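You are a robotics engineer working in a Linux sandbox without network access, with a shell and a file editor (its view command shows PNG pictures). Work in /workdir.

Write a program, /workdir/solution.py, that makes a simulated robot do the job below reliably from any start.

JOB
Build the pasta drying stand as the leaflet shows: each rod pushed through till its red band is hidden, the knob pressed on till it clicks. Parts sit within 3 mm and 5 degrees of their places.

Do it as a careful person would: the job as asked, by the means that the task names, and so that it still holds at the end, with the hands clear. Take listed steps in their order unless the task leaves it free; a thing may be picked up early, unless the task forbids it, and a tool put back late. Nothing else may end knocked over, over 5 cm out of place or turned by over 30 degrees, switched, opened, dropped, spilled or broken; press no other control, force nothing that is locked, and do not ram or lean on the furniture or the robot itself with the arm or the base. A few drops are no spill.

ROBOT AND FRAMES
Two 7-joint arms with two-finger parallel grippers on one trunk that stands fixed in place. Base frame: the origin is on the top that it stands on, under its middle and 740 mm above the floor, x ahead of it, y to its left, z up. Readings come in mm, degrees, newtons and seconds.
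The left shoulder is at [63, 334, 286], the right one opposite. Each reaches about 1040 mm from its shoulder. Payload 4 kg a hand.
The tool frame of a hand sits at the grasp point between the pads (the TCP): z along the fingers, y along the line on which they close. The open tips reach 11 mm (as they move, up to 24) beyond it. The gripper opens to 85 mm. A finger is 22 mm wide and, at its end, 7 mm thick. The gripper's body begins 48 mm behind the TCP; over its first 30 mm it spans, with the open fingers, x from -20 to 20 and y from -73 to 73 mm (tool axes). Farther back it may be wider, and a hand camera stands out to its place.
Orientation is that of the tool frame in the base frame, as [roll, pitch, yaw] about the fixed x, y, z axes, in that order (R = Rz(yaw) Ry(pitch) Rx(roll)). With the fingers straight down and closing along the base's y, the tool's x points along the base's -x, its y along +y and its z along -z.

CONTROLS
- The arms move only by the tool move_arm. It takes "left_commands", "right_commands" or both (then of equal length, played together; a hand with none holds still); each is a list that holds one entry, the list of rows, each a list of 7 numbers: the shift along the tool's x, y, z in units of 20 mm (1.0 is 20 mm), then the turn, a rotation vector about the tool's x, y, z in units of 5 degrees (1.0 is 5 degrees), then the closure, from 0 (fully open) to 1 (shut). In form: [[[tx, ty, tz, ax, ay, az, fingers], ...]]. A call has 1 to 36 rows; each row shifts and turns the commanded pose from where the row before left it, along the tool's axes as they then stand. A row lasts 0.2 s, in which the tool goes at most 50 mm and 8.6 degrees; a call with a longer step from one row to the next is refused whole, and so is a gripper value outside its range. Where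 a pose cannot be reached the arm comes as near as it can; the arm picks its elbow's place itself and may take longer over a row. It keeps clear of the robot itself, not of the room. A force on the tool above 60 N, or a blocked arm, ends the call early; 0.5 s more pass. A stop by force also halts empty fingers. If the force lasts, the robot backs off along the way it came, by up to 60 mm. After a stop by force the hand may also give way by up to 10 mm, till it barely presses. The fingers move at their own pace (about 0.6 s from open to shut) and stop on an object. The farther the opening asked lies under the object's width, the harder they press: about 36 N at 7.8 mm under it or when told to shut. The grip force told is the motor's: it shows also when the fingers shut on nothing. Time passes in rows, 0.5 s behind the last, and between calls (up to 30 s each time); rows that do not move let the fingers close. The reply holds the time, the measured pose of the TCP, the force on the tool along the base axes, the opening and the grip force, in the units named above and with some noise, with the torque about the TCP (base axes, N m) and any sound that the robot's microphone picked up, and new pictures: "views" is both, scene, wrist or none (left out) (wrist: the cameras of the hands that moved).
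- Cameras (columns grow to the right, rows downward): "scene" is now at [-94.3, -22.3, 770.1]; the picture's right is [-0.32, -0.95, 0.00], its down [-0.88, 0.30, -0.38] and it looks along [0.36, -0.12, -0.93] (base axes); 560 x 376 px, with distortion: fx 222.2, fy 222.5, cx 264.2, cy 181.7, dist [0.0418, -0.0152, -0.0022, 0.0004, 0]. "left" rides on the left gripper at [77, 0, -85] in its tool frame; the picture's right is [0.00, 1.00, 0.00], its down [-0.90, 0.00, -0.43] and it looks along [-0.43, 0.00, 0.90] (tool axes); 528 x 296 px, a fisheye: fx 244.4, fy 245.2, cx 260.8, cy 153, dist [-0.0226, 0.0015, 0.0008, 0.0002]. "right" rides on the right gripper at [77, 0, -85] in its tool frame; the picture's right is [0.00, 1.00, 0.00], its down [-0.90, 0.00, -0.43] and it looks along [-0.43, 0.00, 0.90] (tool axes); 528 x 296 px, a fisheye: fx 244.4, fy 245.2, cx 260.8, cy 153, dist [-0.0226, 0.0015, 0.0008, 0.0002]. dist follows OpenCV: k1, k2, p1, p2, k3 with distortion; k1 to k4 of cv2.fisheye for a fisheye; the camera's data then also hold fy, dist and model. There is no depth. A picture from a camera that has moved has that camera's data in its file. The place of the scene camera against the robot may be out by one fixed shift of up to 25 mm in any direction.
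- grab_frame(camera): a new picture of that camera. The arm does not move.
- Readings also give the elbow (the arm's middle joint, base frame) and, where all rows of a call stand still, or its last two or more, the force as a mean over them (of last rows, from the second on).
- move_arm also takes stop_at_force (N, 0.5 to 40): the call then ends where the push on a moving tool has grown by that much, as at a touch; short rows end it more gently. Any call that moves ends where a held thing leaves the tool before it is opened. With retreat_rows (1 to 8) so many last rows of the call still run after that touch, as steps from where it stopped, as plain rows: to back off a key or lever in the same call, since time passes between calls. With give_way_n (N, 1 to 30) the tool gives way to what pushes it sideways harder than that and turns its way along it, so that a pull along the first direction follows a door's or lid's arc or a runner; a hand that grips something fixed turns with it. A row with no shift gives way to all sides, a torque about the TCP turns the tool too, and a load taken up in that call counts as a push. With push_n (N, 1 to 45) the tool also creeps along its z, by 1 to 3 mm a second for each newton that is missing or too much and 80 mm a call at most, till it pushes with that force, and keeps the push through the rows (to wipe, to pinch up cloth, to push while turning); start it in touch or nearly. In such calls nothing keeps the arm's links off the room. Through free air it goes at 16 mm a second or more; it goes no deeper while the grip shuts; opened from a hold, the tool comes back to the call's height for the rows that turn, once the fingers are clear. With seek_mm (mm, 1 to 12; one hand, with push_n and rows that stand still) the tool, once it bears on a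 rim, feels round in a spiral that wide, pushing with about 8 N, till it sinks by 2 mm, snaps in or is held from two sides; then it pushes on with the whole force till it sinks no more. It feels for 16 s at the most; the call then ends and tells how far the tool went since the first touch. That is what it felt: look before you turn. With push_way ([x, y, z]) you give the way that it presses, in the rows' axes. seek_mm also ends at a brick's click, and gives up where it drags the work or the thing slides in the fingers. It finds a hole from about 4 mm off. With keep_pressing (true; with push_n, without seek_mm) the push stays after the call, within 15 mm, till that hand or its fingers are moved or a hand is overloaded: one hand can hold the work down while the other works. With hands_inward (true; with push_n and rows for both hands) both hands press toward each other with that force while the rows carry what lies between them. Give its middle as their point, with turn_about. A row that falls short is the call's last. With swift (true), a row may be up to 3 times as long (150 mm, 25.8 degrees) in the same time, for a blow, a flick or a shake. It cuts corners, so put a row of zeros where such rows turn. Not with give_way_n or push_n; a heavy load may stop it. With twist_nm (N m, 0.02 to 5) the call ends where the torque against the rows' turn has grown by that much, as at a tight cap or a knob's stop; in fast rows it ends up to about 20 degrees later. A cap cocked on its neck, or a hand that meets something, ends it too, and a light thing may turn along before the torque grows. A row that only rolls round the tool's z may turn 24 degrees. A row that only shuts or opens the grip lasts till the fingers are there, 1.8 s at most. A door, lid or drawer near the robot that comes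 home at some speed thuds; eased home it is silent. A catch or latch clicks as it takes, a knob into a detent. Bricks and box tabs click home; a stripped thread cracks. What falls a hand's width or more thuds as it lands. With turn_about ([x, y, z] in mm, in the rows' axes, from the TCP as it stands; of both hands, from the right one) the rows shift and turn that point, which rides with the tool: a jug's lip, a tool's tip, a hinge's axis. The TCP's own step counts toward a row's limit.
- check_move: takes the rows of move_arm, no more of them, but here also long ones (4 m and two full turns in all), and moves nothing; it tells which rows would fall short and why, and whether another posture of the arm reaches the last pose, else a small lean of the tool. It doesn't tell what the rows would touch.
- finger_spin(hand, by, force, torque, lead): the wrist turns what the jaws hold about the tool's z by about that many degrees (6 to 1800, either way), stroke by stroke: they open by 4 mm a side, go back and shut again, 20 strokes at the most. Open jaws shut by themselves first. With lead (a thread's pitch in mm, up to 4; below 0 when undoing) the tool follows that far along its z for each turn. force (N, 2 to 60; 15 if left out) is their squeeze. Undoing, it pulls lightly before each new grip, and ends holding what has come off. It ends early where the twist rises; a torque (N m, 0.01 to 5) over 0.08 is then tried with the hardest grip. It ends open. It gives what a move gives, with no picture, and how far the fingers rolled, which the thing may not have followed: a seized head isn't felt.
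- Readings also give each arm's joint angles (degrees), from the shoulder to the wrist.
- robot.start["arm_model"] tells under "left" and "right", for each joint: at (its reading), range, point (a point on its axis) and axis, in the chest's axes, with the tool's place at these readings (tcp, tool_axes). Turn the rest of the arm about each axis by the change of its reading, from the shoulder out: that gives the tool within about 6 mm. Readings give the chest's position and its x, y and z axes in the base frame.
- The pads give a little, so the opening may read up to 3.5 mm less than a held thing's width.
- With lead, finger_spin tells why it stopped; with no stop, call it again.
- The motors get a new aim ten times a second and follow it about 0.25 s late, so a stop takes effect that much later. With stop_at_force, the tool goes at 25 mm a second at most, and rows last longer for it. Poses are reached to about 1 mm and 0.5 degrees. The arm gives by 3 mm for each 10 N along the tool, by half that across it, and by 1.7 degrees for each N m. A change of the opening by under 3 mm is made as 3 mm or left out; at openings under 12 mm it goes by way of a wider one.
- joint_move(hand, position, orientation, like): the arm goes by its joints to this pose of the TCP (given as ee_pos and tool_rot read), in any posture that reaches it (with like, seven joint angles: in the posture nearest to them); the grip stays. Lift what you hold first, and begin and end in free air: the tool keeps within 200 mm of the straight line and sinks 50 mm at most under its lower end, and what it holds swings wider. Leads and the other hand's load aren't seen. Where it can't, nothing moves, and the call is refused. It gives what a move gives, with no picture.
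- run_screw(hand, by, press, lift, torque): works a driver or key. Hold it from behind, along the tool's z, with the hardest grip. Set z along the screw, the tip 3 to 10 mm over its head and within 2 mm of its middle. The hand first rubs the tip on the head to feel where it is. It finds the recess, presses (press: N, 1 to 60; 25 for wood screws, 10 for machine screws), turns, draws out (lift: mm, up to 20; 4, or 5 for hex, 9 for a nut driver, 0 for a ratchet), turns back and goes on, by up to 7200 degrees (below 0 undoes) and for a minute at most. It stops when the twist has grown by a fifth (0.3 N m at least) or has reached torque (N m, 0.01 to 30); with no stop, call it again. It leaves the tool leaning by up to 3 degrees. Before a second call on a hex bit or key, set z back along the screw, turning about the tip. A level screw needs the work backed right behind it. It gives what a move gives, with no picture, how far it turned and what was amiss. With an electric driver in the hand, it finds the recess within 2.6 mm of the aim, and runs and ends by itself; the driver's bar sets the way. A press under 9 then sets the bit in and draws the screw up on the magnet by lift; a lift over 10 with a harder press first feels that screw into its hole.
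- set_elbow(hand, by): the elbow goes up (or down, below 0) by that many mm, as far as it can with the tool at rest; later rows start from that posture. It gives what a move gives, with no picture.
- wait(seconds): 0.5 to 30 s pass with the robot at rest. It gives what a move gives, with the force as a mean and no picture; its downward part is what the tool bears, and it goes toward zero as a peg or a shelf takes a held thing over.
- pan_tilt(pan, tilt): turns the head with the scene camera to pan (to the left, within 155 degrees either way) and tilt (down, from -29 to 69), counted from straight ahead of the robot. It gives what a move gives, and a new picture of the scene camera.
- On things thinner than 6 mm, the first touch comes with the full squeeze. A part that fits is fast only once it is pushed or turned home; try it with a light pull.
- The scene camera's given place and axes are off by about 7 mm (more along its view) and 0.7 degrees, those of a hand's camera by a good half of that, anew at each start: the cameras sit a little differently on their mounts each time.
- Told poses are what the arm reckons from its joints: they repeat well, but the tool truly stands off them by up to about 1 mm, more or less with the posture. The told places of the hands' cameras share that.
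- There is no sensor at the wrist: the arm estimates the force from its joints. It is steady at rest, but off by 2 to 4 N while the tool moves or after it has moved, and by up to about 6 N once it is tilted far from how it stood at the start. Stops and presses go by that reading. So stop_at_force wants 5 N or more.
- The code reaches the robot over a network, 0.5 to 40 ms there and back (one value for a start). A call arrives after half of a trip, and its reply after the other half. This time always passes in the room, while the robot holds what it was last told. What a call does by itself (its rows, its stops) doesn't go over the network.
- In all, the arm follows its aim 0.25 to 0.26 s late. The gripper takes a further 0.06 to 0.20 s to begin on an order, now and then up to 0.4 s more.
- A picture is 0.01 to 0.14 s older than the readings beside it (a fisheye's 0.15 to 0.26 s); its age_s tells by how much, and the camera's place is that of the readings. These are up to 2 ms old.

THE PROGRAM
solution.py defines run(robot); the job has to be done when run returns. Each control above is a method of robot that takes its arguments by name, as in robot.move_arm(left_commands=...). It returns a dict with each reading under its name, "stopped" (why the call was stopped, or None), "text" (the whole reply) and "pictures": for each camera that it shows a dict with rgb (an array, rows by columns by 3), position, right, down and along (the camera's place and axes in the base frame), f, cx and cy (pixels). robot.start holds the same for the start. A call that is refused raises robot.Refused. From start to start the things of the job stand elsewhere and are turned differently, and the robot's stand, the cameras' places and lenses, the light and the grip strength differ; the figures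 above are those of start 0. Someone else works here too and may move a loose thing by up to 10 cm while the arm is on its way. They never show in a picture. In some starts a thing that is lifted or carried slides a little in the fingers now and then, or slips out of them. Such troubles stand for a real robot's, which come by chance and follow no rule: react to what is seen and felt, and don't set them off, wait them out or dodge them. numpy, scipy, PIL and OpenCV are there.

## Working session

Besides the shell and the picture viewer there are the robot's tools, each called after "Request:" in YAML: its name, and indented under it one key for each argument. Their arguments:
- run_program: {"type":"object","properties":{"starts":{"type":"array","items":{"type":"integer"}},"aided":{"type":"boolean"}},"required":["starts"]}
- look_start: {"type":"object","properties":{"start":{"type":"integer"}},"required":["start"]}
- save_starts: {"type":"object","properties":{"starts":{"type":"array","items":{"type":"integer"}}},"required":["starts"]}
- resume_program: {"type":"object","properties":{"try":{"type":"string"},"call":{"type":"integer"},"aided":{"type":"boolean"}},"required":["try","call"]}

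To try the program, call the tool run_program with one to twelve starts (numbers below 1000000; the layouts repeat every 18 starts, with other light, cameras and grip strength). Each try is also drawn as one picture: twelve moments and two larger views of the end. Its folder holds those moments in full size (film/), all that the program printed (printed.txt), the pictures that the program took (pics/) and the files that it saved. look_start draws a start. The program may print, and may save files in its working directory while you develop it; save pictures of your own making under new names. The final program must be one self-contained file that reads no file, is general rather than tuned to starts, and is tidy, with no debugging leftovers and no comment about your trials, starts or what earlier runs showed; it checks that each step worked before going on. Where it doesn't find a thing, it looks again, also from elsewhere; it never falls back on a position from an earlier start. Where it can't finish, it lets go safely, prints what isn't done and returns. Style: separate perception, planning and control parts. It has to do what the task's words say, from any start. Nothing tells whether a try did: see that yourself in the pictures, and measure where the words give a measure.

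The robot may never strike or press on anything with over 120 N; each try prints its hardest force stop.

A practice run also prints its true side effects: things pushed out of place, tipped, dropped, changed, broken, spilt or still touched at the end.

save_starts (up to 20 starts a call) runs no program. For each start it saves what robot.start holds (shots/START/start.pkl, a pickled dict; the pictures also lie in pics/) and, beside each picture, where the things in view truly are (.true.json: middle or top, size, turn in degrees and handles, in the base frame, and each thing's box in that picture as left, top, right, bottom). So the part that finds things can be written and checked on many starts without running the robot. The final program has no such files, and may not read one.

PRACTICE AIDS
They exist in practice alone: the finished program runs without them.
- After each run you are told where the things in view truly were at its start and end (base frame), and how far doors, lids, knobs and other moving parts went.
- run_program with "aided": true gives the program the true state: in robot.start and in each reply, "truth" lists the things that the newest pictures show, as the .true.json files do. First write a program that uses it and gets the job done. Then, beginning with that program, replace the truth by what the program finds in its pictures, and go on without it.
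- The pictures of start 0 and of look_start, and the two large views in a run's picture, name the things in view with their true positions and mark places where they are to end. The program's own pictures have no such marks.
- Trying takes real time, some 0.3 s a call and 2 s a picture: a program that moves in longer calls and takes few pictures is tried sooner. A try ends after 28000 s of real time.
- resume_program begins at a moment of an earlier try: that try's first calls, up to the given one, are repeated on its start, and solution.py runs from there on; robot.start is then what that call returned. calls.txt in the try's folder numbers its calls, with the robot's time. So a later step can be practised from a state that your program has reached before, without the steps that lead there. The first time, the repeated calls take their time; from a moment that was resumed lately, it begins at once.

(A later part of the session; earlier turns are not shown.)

```bash
cd /workdir && cat src/f_plan.py
```

```text
# =============================================================================
# Planning: what is known
# =============================================================================

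HOVER = 90.0            # how far back from a grip the hand takes its last look
LIFT = 65.0             # how far a part is lifted before it is carried off
SWEEP = 140.0           # radius that the feet need when the stand is turned
CANOPY = 235.0          # radius within which the stand's rods hinder an upright hand
HOLD_OPENING = 58.0     # of the hand that comes to steady the post

HALF_TURN = pose(axes=rotation(180 * Z))
UPPER_ON_LOWER = pose(axes=rotation(90 * Z))
POST_ON_LOWER = pose(Bar.HEIGHT * Z)
KNOB_ON_POST = pose((Post.LENGTH + Knob.DEPTH) * Z)


class World:
    """What is known of the table and the parts."""

    def __init__(self, hands):
        self.hands = hands
        self.ground = Ground()
        self.loose = []         # parts that lie about or are being carried
        self.built = []         # parts of the stand, in the leaflet's order
        self.site = None        # where the stand is built
        self.tried = []         # tool poses of the grips tried in the present step

    def all_of(self, kind):
        return [part for part in self.loose + self.built if isinstance(part, kind)]

    def the(self, kind):
        if not self.all_of(kind):
            raise Trouble(f"the {kind.name} cannot be found")
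        return self.all_of(kind)[0]

    def loose_ones(self, kind):
        parts = [part for part in self.loose if isinstance(part, kind)]
        if not parts:
            raise Trouble(f"a {kind.name} is missing")
        return parts

    def add(self, part):
        """Notes that a part now belongs to the stand."""
        self.loose.remove(part)
        self.built.append(part)

    def move_stand(self, member, place):
        motion = place @ inverse(member.pose)
        for part in self.built:
            part.pose = motion @ part.pose

    def settle_stand(self):
        """Notes that the stand, with no hand on it, is upright and has its parts in place."""
        post = self.the(Post)
        lower = frame(post.pose[:3, 3] * [1, 1, 0], Z, post.pose[:3, 0])
        upright = lower @ POST_ON_LOWER
        places = [lower, lower @ UPPER_ON_LOWER, upright, *(upright @ hole for hole in Post.holes),
                  upright @ KNOB_ON_POST]
        for part, place in zip(self.built, places):
            part.pose = place
        post.filled = min(len(self.built) - 3, len(Post.holes))

    def capsules(self, without=()):
        """Capsules that cover the parts which no hand carries."""
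        return np.vstack([np.zeros((0, 7))] + [part.capsules_at(part.pose) for part in self.loose + self.built
                                               if not part.carrier and part not in without])

    def space(self, hand, opening=None, without=(), alone=False):
        """The space of a hand; alone leaves out the other arm, which can be moved away."""
        other = next(other for other in self.hands if other is not hand)
        spheres = other.column() if alone and not other.busy else other.spheres()
        capsules = [self.capsules(without), np.hstack([spheres[:, :3], spheres])]
        if other.part:
            capsules.append(other.part.capsules_at(other.pose @ other.part.pose))
        load = hand.part.capsules_at(hand.part.pose) if hand.part and hand.part not in without else ()
        return Space(hand.chain, np.vstack(capsules), self.ground,
                     hand.opening if opening is None else opening, load)

    def room_map(self, without=()):
        """How far each cell of the table is from anything."""
        return np.minimum(self.ground.to_border, Raster.distance(Raster.under(self.capsules(without))))


# =============================================================================
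# Planning: grips
# =============================================================================

def backed(tool, distance):
    return tool @ pose(-distance * Z)


def picking(tool):
    """The tool's poses before, at and after a grip."""
    return backed(tool, HOVER), tool, shifted(tool, LIFT * Z)


def placing(tool):
    """The tool's poses before, at and after setting a part down."""
    return shifted(tool, LIFT * Z), tool, backed(tool, 60)


class Grip:
    """A way to take hold of a part that lies on the table."""

    def __init__(self, part, point, along, lean, roll, depths, openings, cost):
        """The fingers close across along, the camera's side; they lean toward it and roll round it.

        depths are the least and the best length of finger beyond the point.
        """
        tool = frame(point, -Z, along)
        tool = turned(tool, roll * tool[:3, 0], point) @ pose(axes=rotation(-lean * Y))
        corners = [(x, side * (opening / 2 + rim), finger_reach(opening))
                   for x in (-8, 8) for side in (-1, 1) for rim in (0, 6)
                   for opening in (part.width, max(openings))]
        tool = backed(tool, finger_reach(part.width) - depths[1])
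        rise = max(0.0, (apply(tool, corners)[:, 2].min() - 1.3) / tool[2, 2])
        self.possible = depths[1] - rise >= depths[0]
        self.hold = inverse(backed(tool, rise)) @ part.pose     # the part in the tool frame
        self.part, self.openings, self.cost = part, openings, cost + 0.5 * rise
        self.opening = self.posture = None

    @property
    def tool(self):
        return self.tool_for(self.part.pose)

    def tool_for(self, place):
        return place @ inverse(self.hold)


def bar_grips(bar, offsets):
    """offsets maps the distance from the bar's middle, on the camera's side, to a cost."""
    for (offset, cost), way, lean in itertools.product(offsets.items(), (1, -1), (0, 12, -12, 24, -24)):
        along = way * bar.pose[:3, 0]
        yield Grip(bar, bar.centre + offset * along, along, lean, 0, (6, 11), (74, 66, 60),
                   cost + 0.6 * abs(lean))


def post_grips(post, ways=(1,)):
    """The camera is on the side of the holes for way 1, and of the tenon for way -1."""
    for height, way, lean, roll in itertools.product((135, 115, 155), ways, (0, 12, -12, 24),
                                                     (0, 12, -12, 24, -24)):
        yield Grip(post, apply(post.pose, height * Z), way * post.pose[:3, 2], lean, roll, (10, 19),
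                   (62, 54, 48), 0.15 * abs(height - 135) + 0.3 * abs(lean) + 0.4 * abs(roll))


def rod_grips(rod, offsets):
    """offsets maps the distance from the rod's middle, on the camera's side, to a cost."""
    for (offset, cost), way, lean in itertools.product(offsets.items(), (1, -1), (0, 12, -12, 24)):
        along = way * rod.pose[:3, 2]
        yield Grip(rod, rod.centre + offset * along, along, lean, 0, (3.5, 8.5), (36, 29, 22),
                   cost + 0.8 * abs(lean))


def knob_grips(knob, turns):
    """turns are the angles between the camera's side and the knob's top."""
    top = knob.pose[:3, 2]
    for turn, lean, roll in itertools.product(turns, (20, 10, 0, 28, -12, -22), (0, 12, -12, 22, -22)):
        way = 1 if abs(turn) < 90 else -1
        yield Grip(knob, knob.centre, heading(azimuth_of(top) + turn), way * lean, roll, (8, 14),
                   (60, 52, 44), 0.3 * abs(lean - 15) + 0.6 * abs(roll) + 0.05 * abs(turn))


def assembly_grips(part):
    """The grips with which a part can be put into the stand."""
    if isinstance(part, Bar):
        return bar_grips(part, {-44: 0, -62: 5, 44: 30 if isinstance(part, UpperBar) else 2})
    if isinstance(part, Rod):
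        return rod_grips(part, {128: 0, 115: 6})
    return post_grips(part) if isinstance(part, Post) else knob_grips(part, (0, 180))


def carrying_grips(part):
    """The grips with which a part can be moved about the table."""
    if isinstance(part, Bar):
        return bar_grips(part, {-44: 0, 44: 2, -70: 6, 70: 8})
    if isinstance(part, Rod):
        return rod_grips(part, {-45: 0, 45: 3, 85: 6, -85: 6, 125: 9})
    return post_grips(part, (1, -1)) if isinstance(part, Post) else knob_grips(part, (0, 180, 40, -40, 140, -140))


def fingers_fit(world, hand, grip, tool, without):
    """The widest of a grip's openings with which the hand can come to the tool pose, or None."""
    tools = [backed(tool, back) for back in (0, 12, 30, 55)]
    for margin in (5.0, 1.5):
        for opening in grip.openings:
            space = world.space(hand, opening, without, alone=True)
            if space.hand_gap(tools, table=False).min() > margin:
                return opening
    return None


def reach_for(world, hand, grip):
    """Whether this hand can take the grip; if so, its opening and posture are noted."""
    tool = grip.tool
    grip.opening = fingers_fit(world, hand, grip, tool, [grip.part])
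    space = world.space(hand, OPEN, [grip.part], alone=True)
    if grip.opening is None or space.hand_gap([backed(tool, HOVER), shifted(tool, LIFT * Z)]).min() < 12:
        return False
    grip.posture = space.posture_for(picking(tool), hand.joints)
    return grip.posture is not None


def reach_down(world, hand, grip, place):
    """Whether the hand can set its part down at this place."""
    tool = grip.tool_for(place)
    if next(hand.chain.postures(tool), None) is None:
        return False
    touched = [grip.part] + [part for part in world.built if isinstance(part, Post)]
    space = world.space(hand, without=[grip.part], alone=True)
    if fingers_fit(world, hand, grip, tool, touched) is None:
        return False
    posture = space.posture_for(placing(tool), grip.posture)
    return posture is not None and hand.chain.room(posture) > 7


def plan_carry(world, hands, grips, places=(None,)):
    """The cheapest hand, grip and place for a part, or None; the best places come first."""
    options = []
    for hand, grip in itertools.product(hands, list(grips)):
        first = next(hand.chain.postures(grip.tool), None) if grip.possible else None
        if first is not None:
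            strain = (0.04 * abs(first[6]) + 0.3 * max(0, 25 - hand.chain.room(first))
                      + 0.1 * max(0, 45 - abs(first[3])))
            tried = sum(far < 25 and turn < 18 for far, turn in
                        (separation(grip.tool, tool) for tool in world.tried))
            options.append((grip.cost + strain + 8 * tried, hand, grip))
    for _, hand, grip in sorted(options, key=lambda option: option[0])[:70]:
        if reach_for(world, hand, grip):
            for place in places:
                if place is None or reach_down(world, hand, grip, place):
                    return hand, grip, place
    return None


# =============================================================================
# Planning: places
# =============================================================================

def choose_site(world):
    """The middle of the stand: within reach of both arms, with as little to clear away as can be."""
    left, right = (np.linalg.norm(Raster.places - hand.chain.shoulder[:2], axis=-1)
                   for hand in world.hands)
    ahead = Raster.places[..., 0]
    cost = 0.08 * np.abs(left - 1.45 * right) + 0.06 * np.abs(ahead - 310)
    cost += 2.0 * np.maximum(SWEEP + 12 - world.ground.to_border, 0)
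    cost += 30.0 * np.maximum(SWEEP - world.ground.to_border, 0)
    cost += 3.0 * (np.maximum(left - 600, 0) + np.maximum(350 - left, 0) + np.maximum(right - 480, 0)
                   + np.maximum(260 - right, 0) + np.maximum(240 - ahead, 0))
    for part in world.loose:
        gap = Raster.distance(Raster.under(part.capsules_at(part.pose)))
        if isinstance(part, (Rod, Knob)):
            cost += 30 * (gap < keep_off(part) + 3)
        elif isinstance(part, UpperBar):
            cost += 0.4 * np.maximum(100 - gap, 0)
    return np.r_[Raster.places[np.unravel_index(cost.argmin(), cost.shape)], 0.0]


def keep_off(part):
    """How far from the stand's middle a waiting part has to lie."""
    return CANOPY - Knob.RADIUS if isinstance(part, Knob) else SWEEP + 4


def gap_to_site(world, part):
    capsules = part.capsules_at(part.pose)
    return (segment_distances(world.site, capsules[:, :3], capsules[:, 3:6]) - capsules[:, 6]).min()


def footprint_room(room, part, places):
    """How much room a part would have at each of these poses."""
    spheres = spheres_along(part.capsules, 0.4)
    places = np.asarray(places)
    centres = spheres[:, :3] @ places[:, :3, :3].transpose(0, 2, 1) + places[:, None, :3, 3]
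    return (Raster.at(room, centres) - spheres[:, 3]).min(1)


def lower_bar_places(world, bar):
    """Poses of the lower bar at the site that suit the post's hand and leave room for the upper bar."""
    best = azimuth_of(world.site - world.hands[0].chain.shoulder) + 32
    places = np.array([frame(world.site, Z, heading(best + turn + half))
                       for turn in (0, -10, 10, -20, 20, -30) for half in (0, 180)])
    upper = world.the(UpperBar)
    fits = ((footprint_room(world.room_map([bar]), bar, places) > 6)
            & (footprint_room(world.room_map([bar, upper]), bar, places @ UPPER_ON_LOWER) > 3))
    return list(places[fits])


def assembly_places(world, part):
    """The poses in the stand that a part may take."""
    if isinstance(part, LowerBar):
        return lower_bar_places(world, part)
    if isinstance(part, Knob):
        seat = world.the(Post).pose @ KNOB_ON_POST
        return [seat @ pose(axes=rotation(turn * Z)) for turn in range(0, 360, 15)]
    seat = world.the(LowerBar).pose @ (UPPER_ON_LOWER if isinstance(part, UpperBar) else POST_ON_LOWER)
    return [seat, seat @ HALF_TURN]


def plan_assembly(world, parts):
    """Hand, grip and place for putting one of these like parts into the stand, or None."""
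    grips = [grip for part in parts for grip in assembly_grips(part)]
    if isinstance(parts[0], Rod):
        for grip in grips:      # the rods next to the stand go first, before its fan grows over them
            grip.cost += 0.06 * min(gap_to_site(world, grip.part), 600)
        return plan_carry(world, world.hands[1:], grips)
    return plan_carry(world, world.hands, grips, assembly_places(world, parts[0]))


def lying_flat(part):
    """The part's pose when it lies on the bare table at the origin, turned as it is now."""
    if isinstance(part, Bar):
        return frame((0, 0, 0), Z, part.pose[:3, 0])
    axis = part.pose[:3, 2]
    if abs(axis[2]) > 0.8:
        return frame(Knob.DEPTH * Z, Z, part.pose[:3, 0])
    flat = frame((0, 0, 0), axis * [1, 1, 0], part.pose[:3, 0])
    return shifted(flat, part.width / 2 * Z - apply(flat, part.middle))


def spare_places(world, part):
    """Free places on the table, off the stand's site, where a part can wait; the best first."""
    from_site = np.linalg.norm(Raster.places - world.site[:2], axis=-1) - keep_off(part) + 6
    room = np.minimum(world.room_map([part]), from_site)
    cells = Raster.places[::4, ::4][room[::4, ::4] > part.width / 2 + 10]
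    turns = np.arange(-180, 180, 45 if isinstance(part, Knob) else 10)
    places = np.tile([pose(axes=rotation(turn * Z)) @ lying_flat(part) for turn in turns], (len(cells), 1, 1))
    places[:, :2, 3] += np.repeat(cells, len(turns), axis=0)
    clear = footprint_room(room, part, places)
    middles = np.repeat(cells, len(turns), axis=0)
    hands = world.hands[1:] if isinstance(part, Rod) else world.hands
    reach = np.min([np.abs(np.linalg.norm(middles - hand.chain.shoulder[:2], axis=1) - 370)
                    for hand in hands], axis=0)
    cost = (0.03 * np.linalg.norm(middles - part.centre[:2], axis=1) + 0.03 * np.abs(np.tile(turns, len(cells)))
            + np.maximum(28 - clear, 0) + 0.15 * np.maximum(reach - 130, 0)
            + 0.3 * np.maximum(170 - middles[:, 0], 0)
            + 0.4 * np.maximum(70 - Raster.at(Raster.distance(~world.ground.top), middles), 0))
    chosen = []
    for place in places[clear > 9][np.argsort(cost[clear > 9])[:4000]]:
        if all(far > 45 or turn > 35 for far, turn in (separation(place, other) for other in chosen)):
            chosen.append(place)
            yield place


def handy(world, part, place):
    """Whether the part could be taken from this place once the stand is up."""
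    lying, part.pose = part.pose, place
    grips = [grip for grip in assembly_grips(part) if grip.cost < 12
             and (isinstance(part, Bar) or np.linalg.norm((grip.tool[:3, 3] - world.site)[:2]) > CANOPY)]
    places = assembly_places(world, part) if isinstance(part, Post) and len(world.built) == 2 else (None,)
    plan = plan_carry(world, world.hands[1:] if isinstance(part, Rod) else world.hands, grips, places)
    part.pose = lying
    return plan is not None


def plan_aside(world, part):
    """Hand, grip and place for moving a part to where it is handy, or None."""
    places = (place for place in itertools.islice(spare_places(world, part), 80) if handy(world, part, place))
    for _ in range(5):
        plan = plan_carry(world, world.hands, carrying_grips(part), list(itertools.islice(places, 4)))
        if plan:
            return plan
    return None


# =============================================================================
# Planning: viewpoints
# =============================================================================

# Survey views as eye, target and azimuth of the picture's top, for the left and the right hand.
SURVEY = ([((270, 130, 450), (220, 130, 0), -172), ((300, 290, 380), (260, 300, 0), -90),
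           ((400, 230, 360), (270, 210, 0), 0)],
          [((270, -570, 450), (230, -570, 0), -178), ((330, -280, 380), (260, -230, 0), -90),
           ((400, -430, 360), (260, -430, 0), 0)])


def viewpoints(target, azimuths, elevations, distances):
    """Tool poses whose camera looks at the target, the likeliest first."""
    for distance, elevation, azimuth, roll in itertools.product(distances, elevations, azimuths,
                                                                (0, 180, 90, -90)):
        way = np.cos(np.radians(elevation)) * heading(azimuth) + np.sin(np.radians(elevation)) * Z
        yield camera_pose(target + distance * way, target, rotation(roll * way) @ -heading(azimuth))


def viewpoints_like(eye, target, azimuth):
    """The tool pose for a survey view, and others that can stand in for it."""
    for rise, shift, turn in itertools.product((0, 80, 160), (0 * X, 90 * X, 90 * Y, -90 * Y), (0, 90, -90)):
        yield camera_pose(eye + rise * Z + shift, target, heading(azimuth + turn))


def rank_viewpoints(world, hand, tools, keenness):
    """The best few of these tool poses that are free; keenness weighs their order against the arm's way."""
    space = world.space(hand, alone=True)
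    tools = np.array(list(tools)).reshape(-1, 4, 4)
    options = []
    for rank, tool in enumerate(tools[space.hand_gap(tools) > 22]):
        if len(options) > 3 and keenness * rank > min(cost for cost, _ in options):
            break
        q = next(hand.chain.postures(tool), None)
        if q is not None and space.limb_gap(q)[0] > 22:
            options.append((joint_distance(q, hand.joints) + 4 * max(0, 20 - hand.chain.room(q))
                            + keenness * rank, tool))
    return [tool for _, tool in sorted(options, key=lambda option: option[0])[:4]]


def parking_poses(hand):
    """Tool poses in which a hand is out of the other one's way."""
    for azimuth, reach, height in itertools.product((22, 42, 60), (440, 520), (240, 380)):
        way = heading(azimuth * np.sign(hand.chain.shoulder[1]))
        yield frame(hand.chain.shoulder * [1, 1, 0] + reach * way + height * Z, -Z, way)


# =============================================================================
# Planning: threading the rods
# =============================================================================

def entry_azimuth(world):
    """The side of the stand from which the right hand pushes the rods in."""
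    return azimuth_of(world.hands[1].chain.shoulder - world.site) + 75


def entry_side(seat, azimuth):
    """Of the two ways along a hole, the one nearer to this azimuth."""
    return seat[:3, 2] * np.sign(seat[:3, 2] @ heading(azimuth))


def post_holds(post, hole, exit_azimuth):
    """Tool poses that steady the post above a hole, with the camera on that hole; the best first."""
    options = []
    for aside, tilt, rise, back in itertools.product((45, 36, -45, -36, 27), (40, 46),
                                                     (45, 36, 27, 18), (6, 12)):
        if hole[2, 3] + rise < Post.LENGTH + 1:
            way = np.cos(np.radians(tilt)) * heading(exit_azimuth + aside) + np.sin(np.radians(tilt)) * Z
            tool = backed(frame(apply(post.pose, hole[:3, 3] + rise * Z), -way, -Z), back)
            options.append((45 - abs(aside) + 12 * (aside < 0) + tilt - 0.4 * rise + 0.7 * back, tool))
    return [tool for _, tool in sorted(options, key=lambda option: option[0])]


def turn_needed(world, hole):
    """By how much the stand has to be turned for this hole to face the right hand."""
    return wrap(entry_azimuth(world) - azimuth_of((world.the(Post).pose @ hole)[:3, 2]), 180)


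def choose_hold(world, hand, hole, turn):
    """Tool poses for taking the post and turning the stand, such that the rod's way stays free."""
    post = world.the(Post)
    seat, outward = apply(post.pose, hole[:3, 3]), heading(entry_azimuth(world) - turn)
    way = np.r_[seat + 330 * outward, seat - 160 * outward, Rod.RADIUS]
    stand = np.vstack([way, *(part.capsules_at(part.pose) for part in world.built if part is not post)])
    free = world.space(hand, HOLD_OPENING, without=world.built, alone=True)
    for tool in post_holds(post, hole, azimuth_of(-outward)):
        gaps = [Space(hand.chain, stand, world.ground, opening).hand_gap([tool, backed(tool, 25)]).min()
                for opening in (post.width, HOLD_OPENING)]
        path = [backed(tool, 55), tool, *(turned(tool, share * turn * Z, seat) for share in (0.5, 1))]
        if (min(gaps) > 3.5 and free.hand_gap(path).min() > 25
                and free.posture_for(path, hand.joints) is not None):
            return path
    raise Trouble("the left hand finds no hold on the post")


def threaded(centre, outward, hold):
    """The tool pose, above a rod that is held like this, which has it at the centre, pointing outward."""
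    in_hand = frame(hold[:3, 3], hold[:3, 2] * np.sign(hold[0, 2]), -Z)
    return frame(centre, outward, Z) @ inverse(in_hand)
```

```bash
cd /workdir && cat src/g_hand.py; sed -n 1,300p src/h_job.py
```

```text
# =============================================================================
# Control: one arm
# =============================================================================

class Hand:
    """One arm with its gripper and camera."""

    def __init__(self, rig, side):
        self.rig, self.side = rig, side
        self.chain = Chain(rig.reading, side)
        self.aim = self.pose                # the pose that the arm was last told
        self.closure = 0.0
        self.camera = Camera(side)
        self.part = None                    # the part that it carries
        self.origin = None                  # the tool pose at which it took that part
        self.steadying = False              # whether it holds the stand

    def read(self, name):
        return np.array(self.rig.reading[f"{self.side}_{name}"], float)

    @property
    def pose(self):
        axes = Rotation.from_euler("xyz", self.read("tool_rot"), degrees=True).as_matrix()
        return pose(self.read("ee_pos"), axes)

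    @property
    def joints(self):
        return self.read("joint angles")

    @property
    def opening(self):
        return float(self.read("gripper_width"))

    @property
    def force(self):
        return self.read("ft_force")

    @property
    def busy(self):
        return bool(self.part or self.steadying)

    def holds(self, part):
        return -5.0 < self.opening - part.width < 2.5

    def picture(self):
        picture = self.rig.robot.grab_frame(camera=self.side)["pictures"][self.side]
        screens = [spheres_along(MAST)]
        screens += [hand.spheres(-95 if hand is self else -np.inf) for hand in self.rig.hands]
        tools = {hand.side: hand.pose for hand in self.rig.hands}
        return View(picture, self.camera, tools, np.vstack(screens))

    def column(self):
        """Spheres that cover the arm's fixed base."""
        return spheres_along([[*self.chain.shoulder[:2], 30, *self.chain.shoulder, 54]], 0.6)

    def spheres(self, behind=-np.inf):
        """Spheres that cover the whole arm, with the hand as far back along the tool as given."""
        return np.vstack([arm_spheres(self.chain, self.joints, self.opening, behind), self.column()])

    def play(self, poses, rest=0, **options):
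        """Goes through the poses, one a row.  Returns why it stopped early, or None."""
        poses = [*poses, *[poses[-1] if len(poses) else self.aim] * rest]
        start = self.aim
        for first in range(0, len(poses), 36):
            batch = [self.aim, *poses[first:first + 36]]
            steps = [inverse(a) @ b for a, b in itertools.pairwise(batch)]
            rows = [[*(step[:3, 3] / 20).tolist(), *(rotation_vector(step[:3, :3]) / 5).tolist(),
                     self.closure] for step in steps]
            reply = self.rig.call("move_arm", **{f"{self.side}_commands": [rows]}, **options)
            self.aim = batch[-1]
            far, turn = separation(self.aim, self.pose)
            if reply["stopped"] or far > 14 or turn > 6:
                debug("  stop", self.side, reply["stopped"], far, turn, self.force, self.opening, reply["time"])
                self.aim = self.pose
                return reply["stopped"] or "it fell short"
        if separation(start, self.aim)[0] > 30 and np.linalg.norm(self.force) < 5:
            self.aim = between(self.aim, self.pose, 0.25)
        return None

    def slide(self, *targets, speed=150.0, rest=0, **options):
        """Straight moves of the tool; speed is in mm a second."""
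        poses, here = [], self.aim
        for target in targets:
            far, turn = separation(here, target)
            count = 1 + int(max(far / (0.2 * speed), turn / min(8.0, 0.08 * speed)))
            poses += [between(here, target, (i + 1) / count) for i in range(count)]
            here = target
        return self.play(poses, rest, **options)

    def set_opening(self, opening, rest=3):
        """Without rows of rest, the fingers move along with the next move."""
        self.closure = float(np.clip(1 - opening / OPEN, 0, 1))
        self.play([], rest)

    def squeeze(self, part):
        self.set_opening(part.width - 11 if part.width > 20 else 0, 4)

    def swing(self, target, q):
        """Goes by the joints to the target and the posture q, in shorter stages where refused."""
        stride = 80.0
        for _ in range(30):
            share = min(1.0, stride / (np.abs(q - self.joints).max() + 1e-6))
            stage = self.joints + share * (q - self.joints)
            tool = target if share == 1 else self.chain.forward(stage)[0]
            try:
                stopped = self.rig.call("joint_move", hand=self.side, position=tool[:3, 3].tolist(),
                                        orientation=roll_pitch_yaw(tool[:3, :3]), like=stage.tolist())["stopped"]
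            except self.rig.robot.Refused:
                debug("  refused", self.side, stage.round(), stride)
                stride = min(stride, np.abs(q - self.joints).max()) / 2.5
                if stride < 4:
                    break
                continue
            debug("  swing", self.side, stage.round(), stopped)
            self.aim = self.pose if stopped else tool
            if stopped or share == 1:
                return stopped
        return "it found no way"

    def travel(self, space, route, targets, rest=0):
        """Follows a route of postures to the first target, ready to slide through the others.

        A leg is made as rows of tool moves where these bring the arm to about the planned
        posture, and else by the joints.
        """
        poses, here, stopped = [], self.joints, None
        ends = [*self.chain.forward(route)[0][1:-1], targets[0]]
        for station, end in zip(route[1:], ends):
            leg = self.rows_along(here, station, poses[-1] if poses else self.aim, end)
            arrival = space.track(here, leg, agility=0.2)
            if arrival is not None and joint_distance(arrival, station) < 55:
                poses, here = poses + leg, arrival
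            else:
                stopped = stopped or self.play(poses) or self.swing(end, station)
                poses, here = [], self.joints
        stopped = stopped or self.play(poses, rest)
        if not stopped and (self.chain.room(self.joints) < 4 or not space.can_follow(self.joints, targets[1:])):
            stopped = self.swing(targets[0], route[-1]) or self.play([], rest)
        if stopped:
            raise Trouble(f"the {self.side} arm was stopped on its way ({stopped})")

    def rows_along(self, q0, q1, begin, end):
        """Tool poses, a row apart, along a straight line of the joints; eased at both ends."""
        share = np.linspace(0, 1, 41)
        tools = self.chain.forward(q0 + share[:, None] * (q1 - q0))[0]
        costs = [max(far / 44, turn / 7.6) for far, turn in map(separation, tools, tools[1:])]
        progress = np.r_[0, np.cumsum(costs)]
        count = int(np.ceil(progress[-1])) + 1
        sizes = np.ones(count)
        sizes[[0, -1]] = 0.5
        marks = np.interp(np.cumsum(sizes) / sizes.sum() * progress[-1], progress, share)
        marks[-1] = 1.0
        first, last = inverse(tools[0]) @ begin, inverse(tools[-1]) @ end
        tools = self.chain.forward(q0 + marks[:, None] * (q1 - q0))[0]
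        return [tool @ between(first, last, mark) for tool, mark in zip(tools, marks)]


class Rig:
    """The robot: its two hands, its latest readings and what it has heard."""

    def __init__(self, robot):
        self.robot, self.reading = robot, robot.start
        self.clicks = 0
        self.hands = self.left, self.right = Hand(self, "left"), Hand(self, "right")

    def call(self, control, **arguments):
        self.reading = getattr(self.robot, control)(**arguments)
        self.clicks += any(line.startswith("heard") and ("snap" in line or "click" in line)
                           for line in self.reading["text"].splitlines())
        debug_reply(self.reading)
        return self.reading

    def other(self, hand):
        return self.right if hand is self.left else self.left



# =============================================================================
# Control: moving and looking
# =============================================================================

KIT = {LowerBar: 1, UpperBar: 1, Post: 1, Rod: 9, Knob: 1}


class Observer:
    """Moves the hands through free air and keeps track of the parts."""

    def __init__(self, robot):
        self.rig = Rig(robot)
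        self.hands = self.left, self.right = self.rig.hands
        self.world = World(self.hands)

    def route(self, hand, tools):
        """The hand's space, and its route to the first tool pose or None."""
        space = self.world.space(hand)
        posture = space.posture_for(tools, hand.joints)
        return space, None if posture is None else space.path(hand.joints, posture)

    def try_to_go(self, hand, *tools, rest=0):
        """Takes a hand through free air to the first pose, ready to slide through the others."""
        other = self.rig.other(hand)
        goal = self.world.space(hand, alone=True).posture_for(tools, hand.joints)
        if goal is None:
            return False
        stops = [goal, *(hand.chain.follow(goal, tool) for tool in tools[1:])]
        needed = np.vstack([arm_spheres(hand.chain, q, OPEN) for q in stops if q is not None])
        if not other.busy and sphere_gap(other.spheres(), needed) < 25:
            self.park(other, needed)
        space, route = self.route(hand, tools)
        if not other.busy and (route is None or len(route) > 3):
            self.park(other, np.vstack([needed, hand.spheres()]))
            space, route = self.route(hand, tools)
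        if route:
            hand.travel(space, route, tools, rest)
        return bool(route)

    def go(self, hand, *tools, rest=0):
        if not self.try_to_go(hand, *tools, rest=rest):
            raise Trouble(f"the {hand.side} arm has no free path to {tools[0][:3, 3].round()}")

    def park(self, hand, needed):
        """Takes an empty hand aside, clear of these spheres, which the other arm needs."""
        space = self.world.space(hand)
        options = [(tool, q) for tool in parking_poses(hand)
                   if (q := space.posture_for([tool], hand.joints)) is not None and space.gap(q)[0] > 30]
        options.sort(key=lambda option: -min(sphere_gap(arm_spheres(hand.chain, option[1], OPEN), needed), 45))
        for tool, q in options[:3]:
            if np.linalg.norm(hand.pose[:3, 3] - tool[:3, 3]) < 40:
                return
            if route := space.path(hand.joints, q):
                hand.travel(space, route, [tool])
                return

    def look(self, hand, tools, keenness=2.0):
        """A picture from the handiest of these tool poses, or None if none can be reached."""
        for tool in rank_viewpoints(self.world, hand, tools, keenness):
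            if self.try_to_go(hand, tool, rest=2):
                return hand.picture()
        return None

    def look_from_two_sides(self, hand, point, elevations, distances):
        """Pictures of a point, about a right angle apart, by the hand that helps this one."""
        views, azimuths = [], azimuth_of(hand.pose[:3, 2]) + np.arange(-120, 121, 15)
        for _ in range(2):
            view = self.look(self.rig.other(hand), viewpoints(point, azimuths, elevations, distances), 1.0)
            if view is None:
                break
            views.append(view)
            debug(" view", view.eye - point)
            azimuths = azimuths[np.abs(np.abs(wrap(azimuths - azimuth_of(view.eye - point))) - 90) < 40]
        if not views:
            raise Trouble(f"the other hand cannot get a look at the {hand.part.name}")
        return views

    def overview(self):
        """Pictures of the whole table."""
        views = []
        for hand, places in zip(self.hands, SURVEY):
            hand.set_opening(OPEN, 0)
            views += [self.look(hand, viewpoints_like(*place), 150.0) for place in places]
        return [view for view in views if view]

    def closer_views(self):
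        """Yields pairs of nearer pictures, strip by strip of the table."""
        for y in (-150, -420, 120, -690, 390):
            hand = self.left if y > 0 else self.right
            views = [self.look(hand, viewpoints_like((x + 90, y + aside, 330), (x, y, 0), azimuth), 60.0)
                     for x, aside, azimuth in ((110, 60, 180), (370, -60, 0))]
            yield [view for view in views if view]

    def missing(self):
        return [kind for kind, count in KIT.items() if len(self.world.all_of(kind)) < count]

    def note_loose_parts(self, views):
        world = self.world
        wanted = {kind: count - sum(type(part) is kind for part in world.built) for kind, count in KIT.items()}
        found = find_parts(views, world.ground, [kind for kind in KIT if wanted[kind]])
        found.sort(key=lambda part: -part.rating)
        world.loose = [part for kind in KIT for part in [p for p in found if type(p) is kind][:wanted[kind]]]
        debug("found", [(p.name[:5], *p.centre.round().astype(int).tolist(), round(float(p.rating), 2)) for p in world.loose])

    def find_loose_parts(self, views):
        """Notes the parts in these views, and adds more views while some are missing."""
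        self.note_loose_parts(views)
        closer = self.closer_views()
        while self.missing() and (more := next(closer, None)) is not None:
            views += more
            self.note_loose_parts(views)

    def survey(self):
        """The first look: at the table, the cameras' mounts and the parts."""
        world, views = self.world, self.overview()
        calibrate(views)
        ground = Ground(views)
        ground.find_fixtures(views, [])
        world.ground = ground
        self.find_loose_parts(views)
        ground.find_fixtures(views, world.loose)

    def search(self):
        """Looks for all parts anew."""
        world = self.world
        if len(world.built) == 1:
            world.loose.append(world.built.pop())
        views = self.overview()
        if world.built:
            self.measure_feet(best_views(views, world.site, 4), 10.0)
        self.find_loose_parts(views)

    def measure_feet(self, views, reach):
        """Measures where the crossed foot bars are; the rest of the stand is taken to follow."""
        world = self.world
        feet = Feet(world.the(LowerBar).pose)
        fit = Fit({feet: FLAT}, views, reach, among=world.built[2:])
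        debug("feet", d6(inverse(world.the(LowerBar).pose) @ feet.pose), sup(fit, feet))
        if fit.share(feet) > 0.4:
            world.move_stand(world.the(LowerBar), feet.pose)


# =============================================================================
# Control: taking and setting down
# =============================================================================

class Handler(Observer):
    """Takes loose parts and sets them down."""

    def check_place(self, part, view):
        """Measures a loose part anew, where it is thought to lie."""
        seen = copy.copy(part)
        fit = Fit({seen: resting_slack(part) * [1, 1, 0.25, 0.3, 0.3, 1]}, [view], 9.0)
        debug("check", part.name, seen.centre - part.centre, sup(fit, seen))
        if not recognised(fit, seen):
            raise Trouble(f"the {part.name} is not where it was")
        part.pose = seen.pose

    def take(self, hand, grip):
        """Picks a part up."""
        part = grip.part
        debug("take", part.name, hand.side, part.centre.round(), grip.cost, grip.opening, self.rig.reading["time"])
        self.world.tried.append(grip.tool)
        hand.set_opening(OPEN, 0)
        self.go(hand, *picking(grip.tool), rest=2)
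        self.check_place(part, hand.picture())
        tool = hand.origin = grip.tool
        hand.set_opening(grip.opening, 0)
        hand.slide(backed(tool, 14 + part.width), speed=80, rest=1)
        if hand.slide(tool, speed=25, stop_at_force=8):
            hand.slide(backed(tool, HOVER))
            raise Trouble(f"the fingers met something at the {part.name}")
        hand.squeeze(part)
        if not hand.holds(part):
            debug("  opening", hand.opening)
            hand.set_opening(grip.opening)
            hand.slide(backed(tool, HOVER))
            raise Trouble(f"the fingers missed the {part.name}")
        part.pose, part.carrier, hand.part = grip.hold, hand.side, part
        if hand.slide(shifted(tool, 12 * Z), speed=40) or hand.slide(shifted(tool, LIFT * Z), speed=100, rest=2):
            raise Trouble(f"the {part.name} did not come along")
        self.check_hold(hand)

    def check_hold(self, hand):
        """Measures how a part lies in the hand that carries it.  Returns the picture."""
        part, view = hand.part, hand.picture()
        if not hand.holds(part):
            raise Trouble(f"the {part.name} has slipped out of the fingers")
        rated = []
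        for reach in (6.0, 14.0):
            seen = copy.copy(part)
            fit = Fit({seen: np.multiply(held_slack(part), reach / 6)}, [view], reach)
            debug(" hold", d6(seen.pose @ inverse(part.pose)), sup(fit, seen), hand.opening)
            self.views = [view]
            rated.append((fit.share(seen) + fit.share(seen, *marks_of(seen)) - 0.02 * reach, seen))
            if rated[-1][0] > 0.8:
                break
        rating, seen = max(rated, key=lambda item: item[0])
        if rating < 0.25:
            raise Trouble(f"the {part.name} has slipped in the fingers")
        part.pose = seen.pose
        return view

    def let_go(self, hand, opening, retreat=60.0):
        part, tool = hand.part, hand.pose
        hand.set_opening(opening, 3)
        if part:
            part.pose, part.carrier = tool @ part.pose, None
        hand.part, hand.steadying = None, False
        hand.slide(backed(hand.aim, retreat), speed=100, rest=2)

    def lower_onto_table(self, hand, tool, opening):
        if not hand.slide(shifted(tool, 12 * Z), speed=25, stop_at_force=8):
            hand.slide(shifted(tool, -1 * Z), speed=12, stop_at_force=7)
        if hand.pose[2, 3] - tool[2, 3] > 7:
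            hand.slide(shifted(tool, LIFT * Z), speed=80)
            raise Trouble(f"something lies where the {hand.part.name} is to go")
        self.let_go(hand, opening, HOVER)

    def set_down(self, hand, grip, place):
        """Lays the carried part on the table and measures where it lies."""
        part = hand.part
        self.go(hand, *placing(place @ inverse(part.pose)), rest=2)
        self.check_hold(hand)
        tool = place @ inverse(part.pose)
        self.lower_onto_table(hand, tool, fingers_fit(self.world, hand, grip, tool, [part]) or min(grip.openings))
        part.pose = place
        self.check_place(part, hand.picture())

    def put_aside(self, part):
        plan = plan_aside(self.world, part)
        if plan is None:
            raise Trouble(f"there is no way to move the {part.name}")
        debug("aside", part.name, apply(plan[2], part.middle))
        self.take(*plan[:2])
        self.set_down(*plan)

    def put_back(self, hand):
        """Returns the carried part to where it was taken."""
        self.go(hand, *placing(hand.origin))
        hand.slide(shifted(hand.origin, 30 * Z), speed=25, stop_at_force=7)
        hand.slide(hand.origin, speed=20, stop_at_force=7)
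        self.let_go(hand, hand.part.width + 12, HOVER)

    def note_losses(self):
        for hand in self.hands:
            hand.play([], 3 if hand.part else 0)
            if hand.part and not hand.holds(hand.part):
                debug("LOST", hand.part.name, hand.pose[:3, 3])
                self.world.loose.remove(hand.part)
                hand.part = None

    def free_hands(self):
        """Lets go of everything, carefully."""
        for _ in range(3):
            self.note_losses()
            try:
                for hand in self.hands:
                    if hand.part:
                        self.put_back(hand)
            except Trouble as trouble:
                print(f"While putting a part back: {trouble}.")
        if self.left.steadying:
            self.release_post()

    def release_post(self):
        self.let_go(self.left, HOLD_OPENING, 55)
        self.world.settle_stand()

    def pick_for_stand(self, kind):
        """Takes a part of this kind, after moving it if it lies badly.  Returns the plan."""
        world = self.world
        parts = world.loose_ones(kind)
        plan = plan_assembly(world, parts)
        if plan is None:
            self.put_aside(parts[len(world.tried) % len(parts)])
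            plan = plan_assembly(world, parts)
        if plan is None:
            raise Trouble(f"no hand can take the {kind.name} to the stand")
        self.take(*plan[:2])
        return plan


# =============================================================================
# Control: the steps of the job
# =============================================================================

class Builder(Handler):
    """Each step takes the stand further, or raises Trouble."""

    def __init__(self, robot):
        super().__init__(robot)
        self.clicked = False    # whether the knob has clicked home
        self.faults = []        # what is left undone

    def clear_site(self):
        world = self.world
        for part in world.loose:
```

```bash
cd /workdir && sed -n 300,650p src/h_job.py
```

```text
        for part in world.loose:
            if isinstance(part, (Rod, Knob)) and gap_to_site(world, part) < keep_off(part) - 8:
                self.put_aside(part)

    def lay_lower_bar(self):
        world = self.world
        bar = world.the(LowerBar)
        if world.site is None:
            world.site = choose_site(world)
            debug("site", world.site)
        self.clear_site()
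        if not lower_bar_places(world, bar):
            self.put_aside(world.the(UpperBar))
        self.set_down(*self.pick_for_stand(LowerBar))
        world.add(bar)

    def lay_upper_bar(self):
        world = self.world
        lower, bar = world.the(LowerBar), world.the(UpperBar)
        hand, _, place = self.pick_for_stand(UpperBar)
        on_lower = inverse(lower.pose) @ place

        def measure():
            """The tool pose that has the bar in its place."""
            fit = Fit({bar: GRIPPED, lower: FLAT}, [hand.picture()], 6.0)
            debug(" upper", d6(inverse(lower.pose @ on_lower) @ hand.pose @ bar.pose), sup(fit, bar), sup(fit, lower))
            if not recognised(fit, bar) or fit.share(lower) < 0.3:
                raise Trouble("the foot bars are not where they were")
            return lower.pose @ on_lower @ inverse(bar.pose)

        self.go(hand, *placing(place @ inverse(bar.pose)), rest=2)
        for _ in range(3):
            for height in (24, 19):
                tool = measure()
                hand.slide(shifted(tool, height * Z), speed=40, rest=2)
            hand.slide(shifted(tool, -Z), speed=10, stop_at_force=8, rest=2)
            try:
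                far, turn = separation(measure() @ bar.pose, hand.pose @ bar.pose)
            except Trouble:
                far = turn = np.inf
            if far < 3 and turn < 3:
                self.let_go(hand, 70, 70)
                bar.pose = lower.pose @ on_lower
                world.add(bar)
                return
            hand.slide(shifted(hand.aim, 50 * Z), speed=40, rest=2)
        raise Trouble("the upper foot bar does not go into its notch")

    def line_up(self, hand, views, slack, seat, height):
        """Holds the carried part at this height over its seat.  Returns the tool pose at the seat.

        slack names the parts to be measured, and seat() gives the pose that the part is to take.
        """
        part = hand.part
        for reach in (8.0, 3.0):
            before = part.pose
            fit = Fit({part: held_slack(part), **slack}, views, reach, among=[part, *self.world.built[2:]])
            debug(" line", d6(part.pose @ inverse(before)), d6(inverse(seat()) @ hand.pose @ part.pose), [sup(fit, p) for p in fit.parts])
            if min(fit.share(each) for each in fit.parts) < 0.25:
                raise Trouble(f"the {part.name} and its place cannot be made out")
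            tool = seat() @ inverse(part.pose)
            hand.slide(shifted(tool, height * Z), speed=40, rest=2)
            if reach > 3:
                views = [*views, self.rig.other(hand).picture()]
        self.views = views
        return tool

    def raise_post(self):
        world = self.world
        lower, upper, post = world.the(LowerBar), world.the(UpperBar), world.the(Post)
        hand, _, place = self.pick_for_stand(Post)
        on_upper = inverse(upper.pose) @ place
        self.go(hand, *placing(place @ inverse(post.pose)), rest=2)
        for _ in range(3):
            views = [self.check_hold(hand),
                     *self.look_from_two_sides(hand, place[:3, 3] + 45 * Z, (35, 45), (200, 230))]
            tool = self.line_up(hand, views, {lower: FLAT, upper: FLAT}, lambda: upper.pose @ on_upper,
                                Post.TENON + 5)
            hand.slide(shifted(tool, -3 * Z), speed=10, stop_at_force=12, rest=2)
            debug(" seated", hand.pose[2, 3] - tool[2, 3], hand.force)
            if hand.pose[2, 3] - tool[2, 3] < 3.5:
                self.let_go(hand, 62, 70)
                post.pose = upper.pose @ on_upper
                world.add(post)
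                world.settle_stand()
                self.measure_post([hand.picture(), self.rig.other(hand).picture()], [3, 3, 0.5, 0.3, 0.3, 4], 5.0)
                return
            hand.slide(shifted(tool, LIFT * Z), speed=30, rest=2)
        raise Trouble("the post does not go into its mortise")

    def measure_post(self, views, slack, reach):
        """Measures the post of the stand; the other parts are taken to follow it."""
        world = self.world
        post = world.the(Post)
        seen = copy.copy(post)
        fit = Fit({seen: slack}, views, reach, among=world.built[3:])
        debug(" post", seen.centre - post.centre, d6(seen.pose @ inverse(post.pose))[3:], sup(fit, seen))
        if fit.share(seen, RIM) < 0.35 or fit.share(seen, HOLLOW) < 0.35:
            raise Trouble("the post does not stand where it should")
        world.move_stand(post, seen.pose)

    def turn_stand(self, hole, turn):
        """The left hand takes the post above a hole, turns the stand and keeps hold of it."""
        world, hand = self.world, self.left
        post = world.the(Post)
        path = choose_hold(world, hand, hole, turn)
        debug("steady", turn, path[1][:3, 3], azimuth_of(-path[3][:3, 2]), path[3][2, 2])
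        hand.set_opening(HOLD_OPENING, 0)
        self.go(hand, *path, rest=2)
        hold = inverse(path[1]) @ post.pose
        self.measure_post([hand.picture()], [4, 4, 0.5, 0.2, 0.2, 5], 7.0)
        tool = post.pose @ inverse(hold)
        hand.slide(backed(tool, 25), speed=80)
        if hand.slide(tool, speed=25, stop_at_force=6):
            hand.slide(backed(tool, 55))
            raise Trouble("the fingers met something at the post")
        hand.squeeze(post)
        hand.steadying = True
        if not hand.holds(post):
            raise Trouble("the fingers missed the post")
        hold, turn = inverse(hand.pose) @ post.pose, np.clip(turn_needed(world, hole), turn - 6, turn + 6)
        drift = np.clip((world.site - post.centre) * [0.5, 0.5, 0], -1, 1)
        stopped = hand.play([shifted(turned(tool, share * turn * Z, post.centre), share * drift)
                             for share in np.linspace(0, 1, 2 + int(abs(turn) / 2.5))[1:]], rest=2)
        world.move_stand(post, hand.pose @ hold)
        if stopped:
            raise Trouble("the stand does not turn")
        self.measure_post([hand.picture()], [2, 2, 1, 0.5, 0.5, 4], 4.0)

    def steady_post(self, hole):
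        """Turns the stand, in stages, till this hole faces the right hand, and holds it there."""
        for _ in range(5):
            self.turn_stand(hole, np.clip(turn_needed(self.world, hole), -32, 32))
            if abs(turn_needed(self.world, hole)) < 7:
                return
            self.release_post()
        raise Trouble("the stand does not turn")

    def rod_pose(self, hole, distance, rise=0.0):
        """The tool pose that has the carried rod so far out of its place in the hole."""
        seat = self.world.the(Post).pose @ hole
        outward = entry_side(seat, entry_azimuth(self.world))
        return threaded(seat[:3, 3] + distance * outward + rise * Z, outward, self.right.part.pose)

    def measure_rod(self, views, reach):
        """Measures the carried rod together with the post."""
        world, rod = self.world, self.right.part
        post = world.the(Post)
        seen, before = copy.copy(post), rod.pose
        fit = Fit({seen: [1.5, 1.5, 1, 0.4, 0.4, 1], rod: held_slack(rod)}, views, reach,
                  among=[seen, rod, *world.built[3:]])
        debug(" rod", d6(rod.pose @ inverse(before)), sup(fit, rod), "|", sup(fit, seen))
        world.move_stand(post, seen.pose)
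        return fit.share(rod) > 0.45

    def thread_rod(self, hole):
        """Brings the carried rod's tip through the hole."""
        hand, rod = self.right, self.right.part
        for attempt in range(3):
            if attempt:
                hand.slide(self.rod_pose(hole, 215, 42), speed=100, rest=2)
            views = [self.check_hold(hand), self.left.picture()]
            try_pivots(rod, views[1:], np.arange(-24, 24.1, 0.75))
            seen = self.measure_rod(views, 5.0)
            for distance in (200, 177):
                if seen:
                    hand.slide(self.rod_pose(hole, distance), speed=60, rest=2)
                    views.append(self.left.picture())
                    seen = self.measure_rod(views, 3.0)
            self.views = views
            if not seen:
                continue
            hand.slide(self.rod_pose(hole, 174), speed=20)
            if not (hand.slide(self.rod_pose(hole, 158), speed=8, stop_at_force=6)
                    or hand.slide(self.rod_pose(hole, 90), speed=25, stop_at_force=9, rest=2)):
                self.world.the(Post).filled += 1
                if self.measure_rod([hand.picture(), self.left.picture()], 4.0):
                    return
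                self.world.the(Post).filled -= 1
            hand.slide(self.rod_pose(hole, 200), speed=25)
        raise Trouble("the rod does not go into its hole")

    def hide_band(self, seat, outward, home):
        """Pushes the rod till its band peeps out of the far side, and draws it back by as much.

        home is the tool pose that is thought to centre the rod; returns the true one.
        """
        hand = self.right
        for overshoot in (7, 13, 19):
            hand.slide(shifted(home, -overshoot * outward), speed=25, stop_at_force=14, rest=2)
            beyond = band_showing(self.left.picture(), seat, -outward)
            debug(" peep", beyond, (hand.pose[:3, 3] - home[:3, 3]) @ outward, hand.force)
            if beyond:
                offset = (hand.pose[:3, 3] - home[:3, 3]) @ outward + beyond + Post.RADIUS - Rod.BAND
                home = shifted(home, offset * outward)
            if beyond != 0:
                break
        aim = home
        for _ in range(4):
            hand.slide(aim, speed=25, rest=2)
            error = (hand.pose[:3, 3] - home[:3, 3]) @ outward
            debug("  home", error)
            if abs(error) < 0.6:
                break
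            aim = shifted(aim, -0.8 * np.clip(error, -2, 2) * outward)
        return home

    def centre_rod(self, hole):
        """Pushes the rod on till its band is hidden, and lets go of it."""
        world, hand, rod = self.world, self.right, self.right.part
        seat = world.the(Post).pose @ hole
        outward, home = entry_side(seat, entry_azimuth(world)), self.rod_pose(hole, 0)
        world.add(rod)
        for attempt in range(3):
            if attempt:
                hand.slide(backed(home, 25), speed=80)
                hand.slide(home, speed=25, stop_at_force=6)
                hand.squeeze(rod)
            home = self.hide_band(seat[:3, 3], outward, home)
            self.let_go(hand, 30, 80)
            self.views = [hand.picture(), self.left.picture()]
            showing = [band_showing(view, seat[:3, 3], way * outward) or 0.0
                       for view, way in zip(self.views, (1, -1))]
            debug(" band", showing)
            if max(showing) < 1.3:
                return
        self.faults.append(f"the band of rod {len(world.built) - 3} still shows")

    def add_rod(self):
        world = self.world
        hole = Post.holes[len(world.built) - 3]
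        self.clear_site()
        self.steady_post(hole)
        rods = world.loose_ones(Rod)
        plan = plan_assembly(world, rods)
        if plan is None:
            self.release_post()
            self.put_aside(rods[len(world.tried) % len(rods)])
            return
        self.take(*plan[:2])
        self.go(self.right, *(self.rod_pose(hole, *place) for place in ((215, 42), (200, 0), (-8, 0), (0, 80))),
                rest=2)
        self.thread_rod(hole)
        self.centre_rod(hole)
        self.release_post()

    def press(self, hand, tool):
        """Presses down from this tool pose, a little more each time.  Returns whether it clicked."""
        clicks, idle = self.rig.clicks, hand.force[2]
        for depth in range(2, 26, 2):
            stopped = hand.slide(shifted(tool, -depth * Z), speed=8, stop_at_force=30, rest=2)
            debug("  press", depth, hand.force[2] - idle, hand.pose[2, 3] - tool[2, 3])
            if self.rig.clicks > clicks or stopped or hand.force[2] - idle > 38:
                break
            if tool[2, 3] - hand.pose[2, 3] > 9:
                break
        hand.slide(shifted(hand.aim, (hand.pose[2, 3] - hand.aim[2, 3]) * Z), speed=25, rest=1)
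        return self.rig.clicks > clicks

    def fit_knob(self):
        world = self.world
        post, knob = world.the(Post), world.the(Knob)
        hand, _, place = self.pick_for_stand(Knob)

        def seat():
            return frame(apply(post.pose, KNOB_ON_POST[:3, 3]), Z, (hand.pose @ knob.pose)[:3, 0])

        self.go(hand, *placing(place @ inverse(knob.pose)), rest=2)
        for _ in range(3):
            hand.slide(shifted(seat() @ inverse(knob.pose), 34 * Z), speed=40, rest=2)
            views = [self.check_hold(hand),
                     *self.look_from_two_sides(hand, place[:3, 3] - 5 * Z, (15, 28), (170, 200))]
            tool = self.line_up(hand, views, {post: [3, 3, 1, 0.2, 0.2, 0.5]}, seat, Post.PIN + 5)
            hand.slide(shifted(tool, 6 * Z), speed=8, stop_at_force=8, rest=2)
            debug(" on pin", hand.pose[2, 3] - tool[2, 3], hand.force)
            if hand.pose[2, 3] - tool[2, 3] < 9.5:
                self.clicked = self.press(hand, hand.aim)
                self.let_go(hand, 60, 70)
                world.add(knob)
                world.settle_stand()
                return
        hand.slide(shifted(hand.aim, 40 * Z), speed=40)
        raise Trouble("the knob does not go onto its pin")

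    def click_knob(self):
        """Presses on the knob's top with shut fingers; in a grip it may slide before it clicks."""
        top = self.world.the(Knob).centre + (Knob.RADIUS + finger_reach(0)) * Z
        for hand, turn in itertools.product(self.hands, (0, 90, -90, 180)):
            tool = frame(top, -Z, heading(azimuth_of(top - hand.chain.shoulder) + turn))
            if self.try_to_go(hand, shifted(tool, 45 * Z), tool):
                hand.set_opening(0, 4)
                hand.slide(shifted(tool, 12 * Z), speed=60)
                hand.slide(shifted(tool, -2 * Z), speed=8, stop_at_force=6)
                self.clicked = self.press(hand, hand.aim)
                hand.slide(shifted(tool, 45 * Z), speed=60)
                break
        if not self.clicked:
            raise Trouble("the knob does not click")

    def build(self):
        """Does the steps in their order.  After a trouble it lets go, looks again and goes on."""
        world = self.world
        steps = [self.lay_lower_bar, self.lay_upper_bar, self.raise_post, *[self.add_rod] * len(Post.holes),
                 self.fit_knob, self.click_knob]
        attempts, informed = collections.Counter(), False
        while not self.clicked and attempts[len(world.built)] < 8:
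            attempts[len(world.built)] += 1
            try:
                if not informed:
                    self.survey() if world.site is None else self.search()
                    informed = True
                count = len(world.built)
                steps[count]()
                debug_step(self)
                world.tried = world.tried if len(world.built) == count else []
            except Trouble as trouble:
                print(f"At step {len(world.built) + 1}: {trouble}.")
                debug_trouble(self)
                informed = False
                self.free_hands()

    def finish(self):
        """Takes the hands away and tells what isn't done."""
        world = self.world
        self.free_hands()
        for hand in self.hands:
            with contextlib.suppress(Trouble):
                self.park(hand, spheres_along(world.capsules()))
        for kind, count in KIT.items():
            lacking = count - sum(type(part) is kind for part in world.built)
            if lacking:
                self.faults.append(f"{kind.name}: {lacking} of {count} not fitted")
        if not self.clicked:
            self.faults.append("the knob has not clicked")
        print("Not done: " + "; ".join(self.faults) + "." if self.faults else "The stand is built.")


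def run(robot):
    builder = Builder(robot)
    try:
        builder.build()
    except robot.Refused as refusal:
        print(f"The robot refused a move: {refusal}")
    builder.finish()
```

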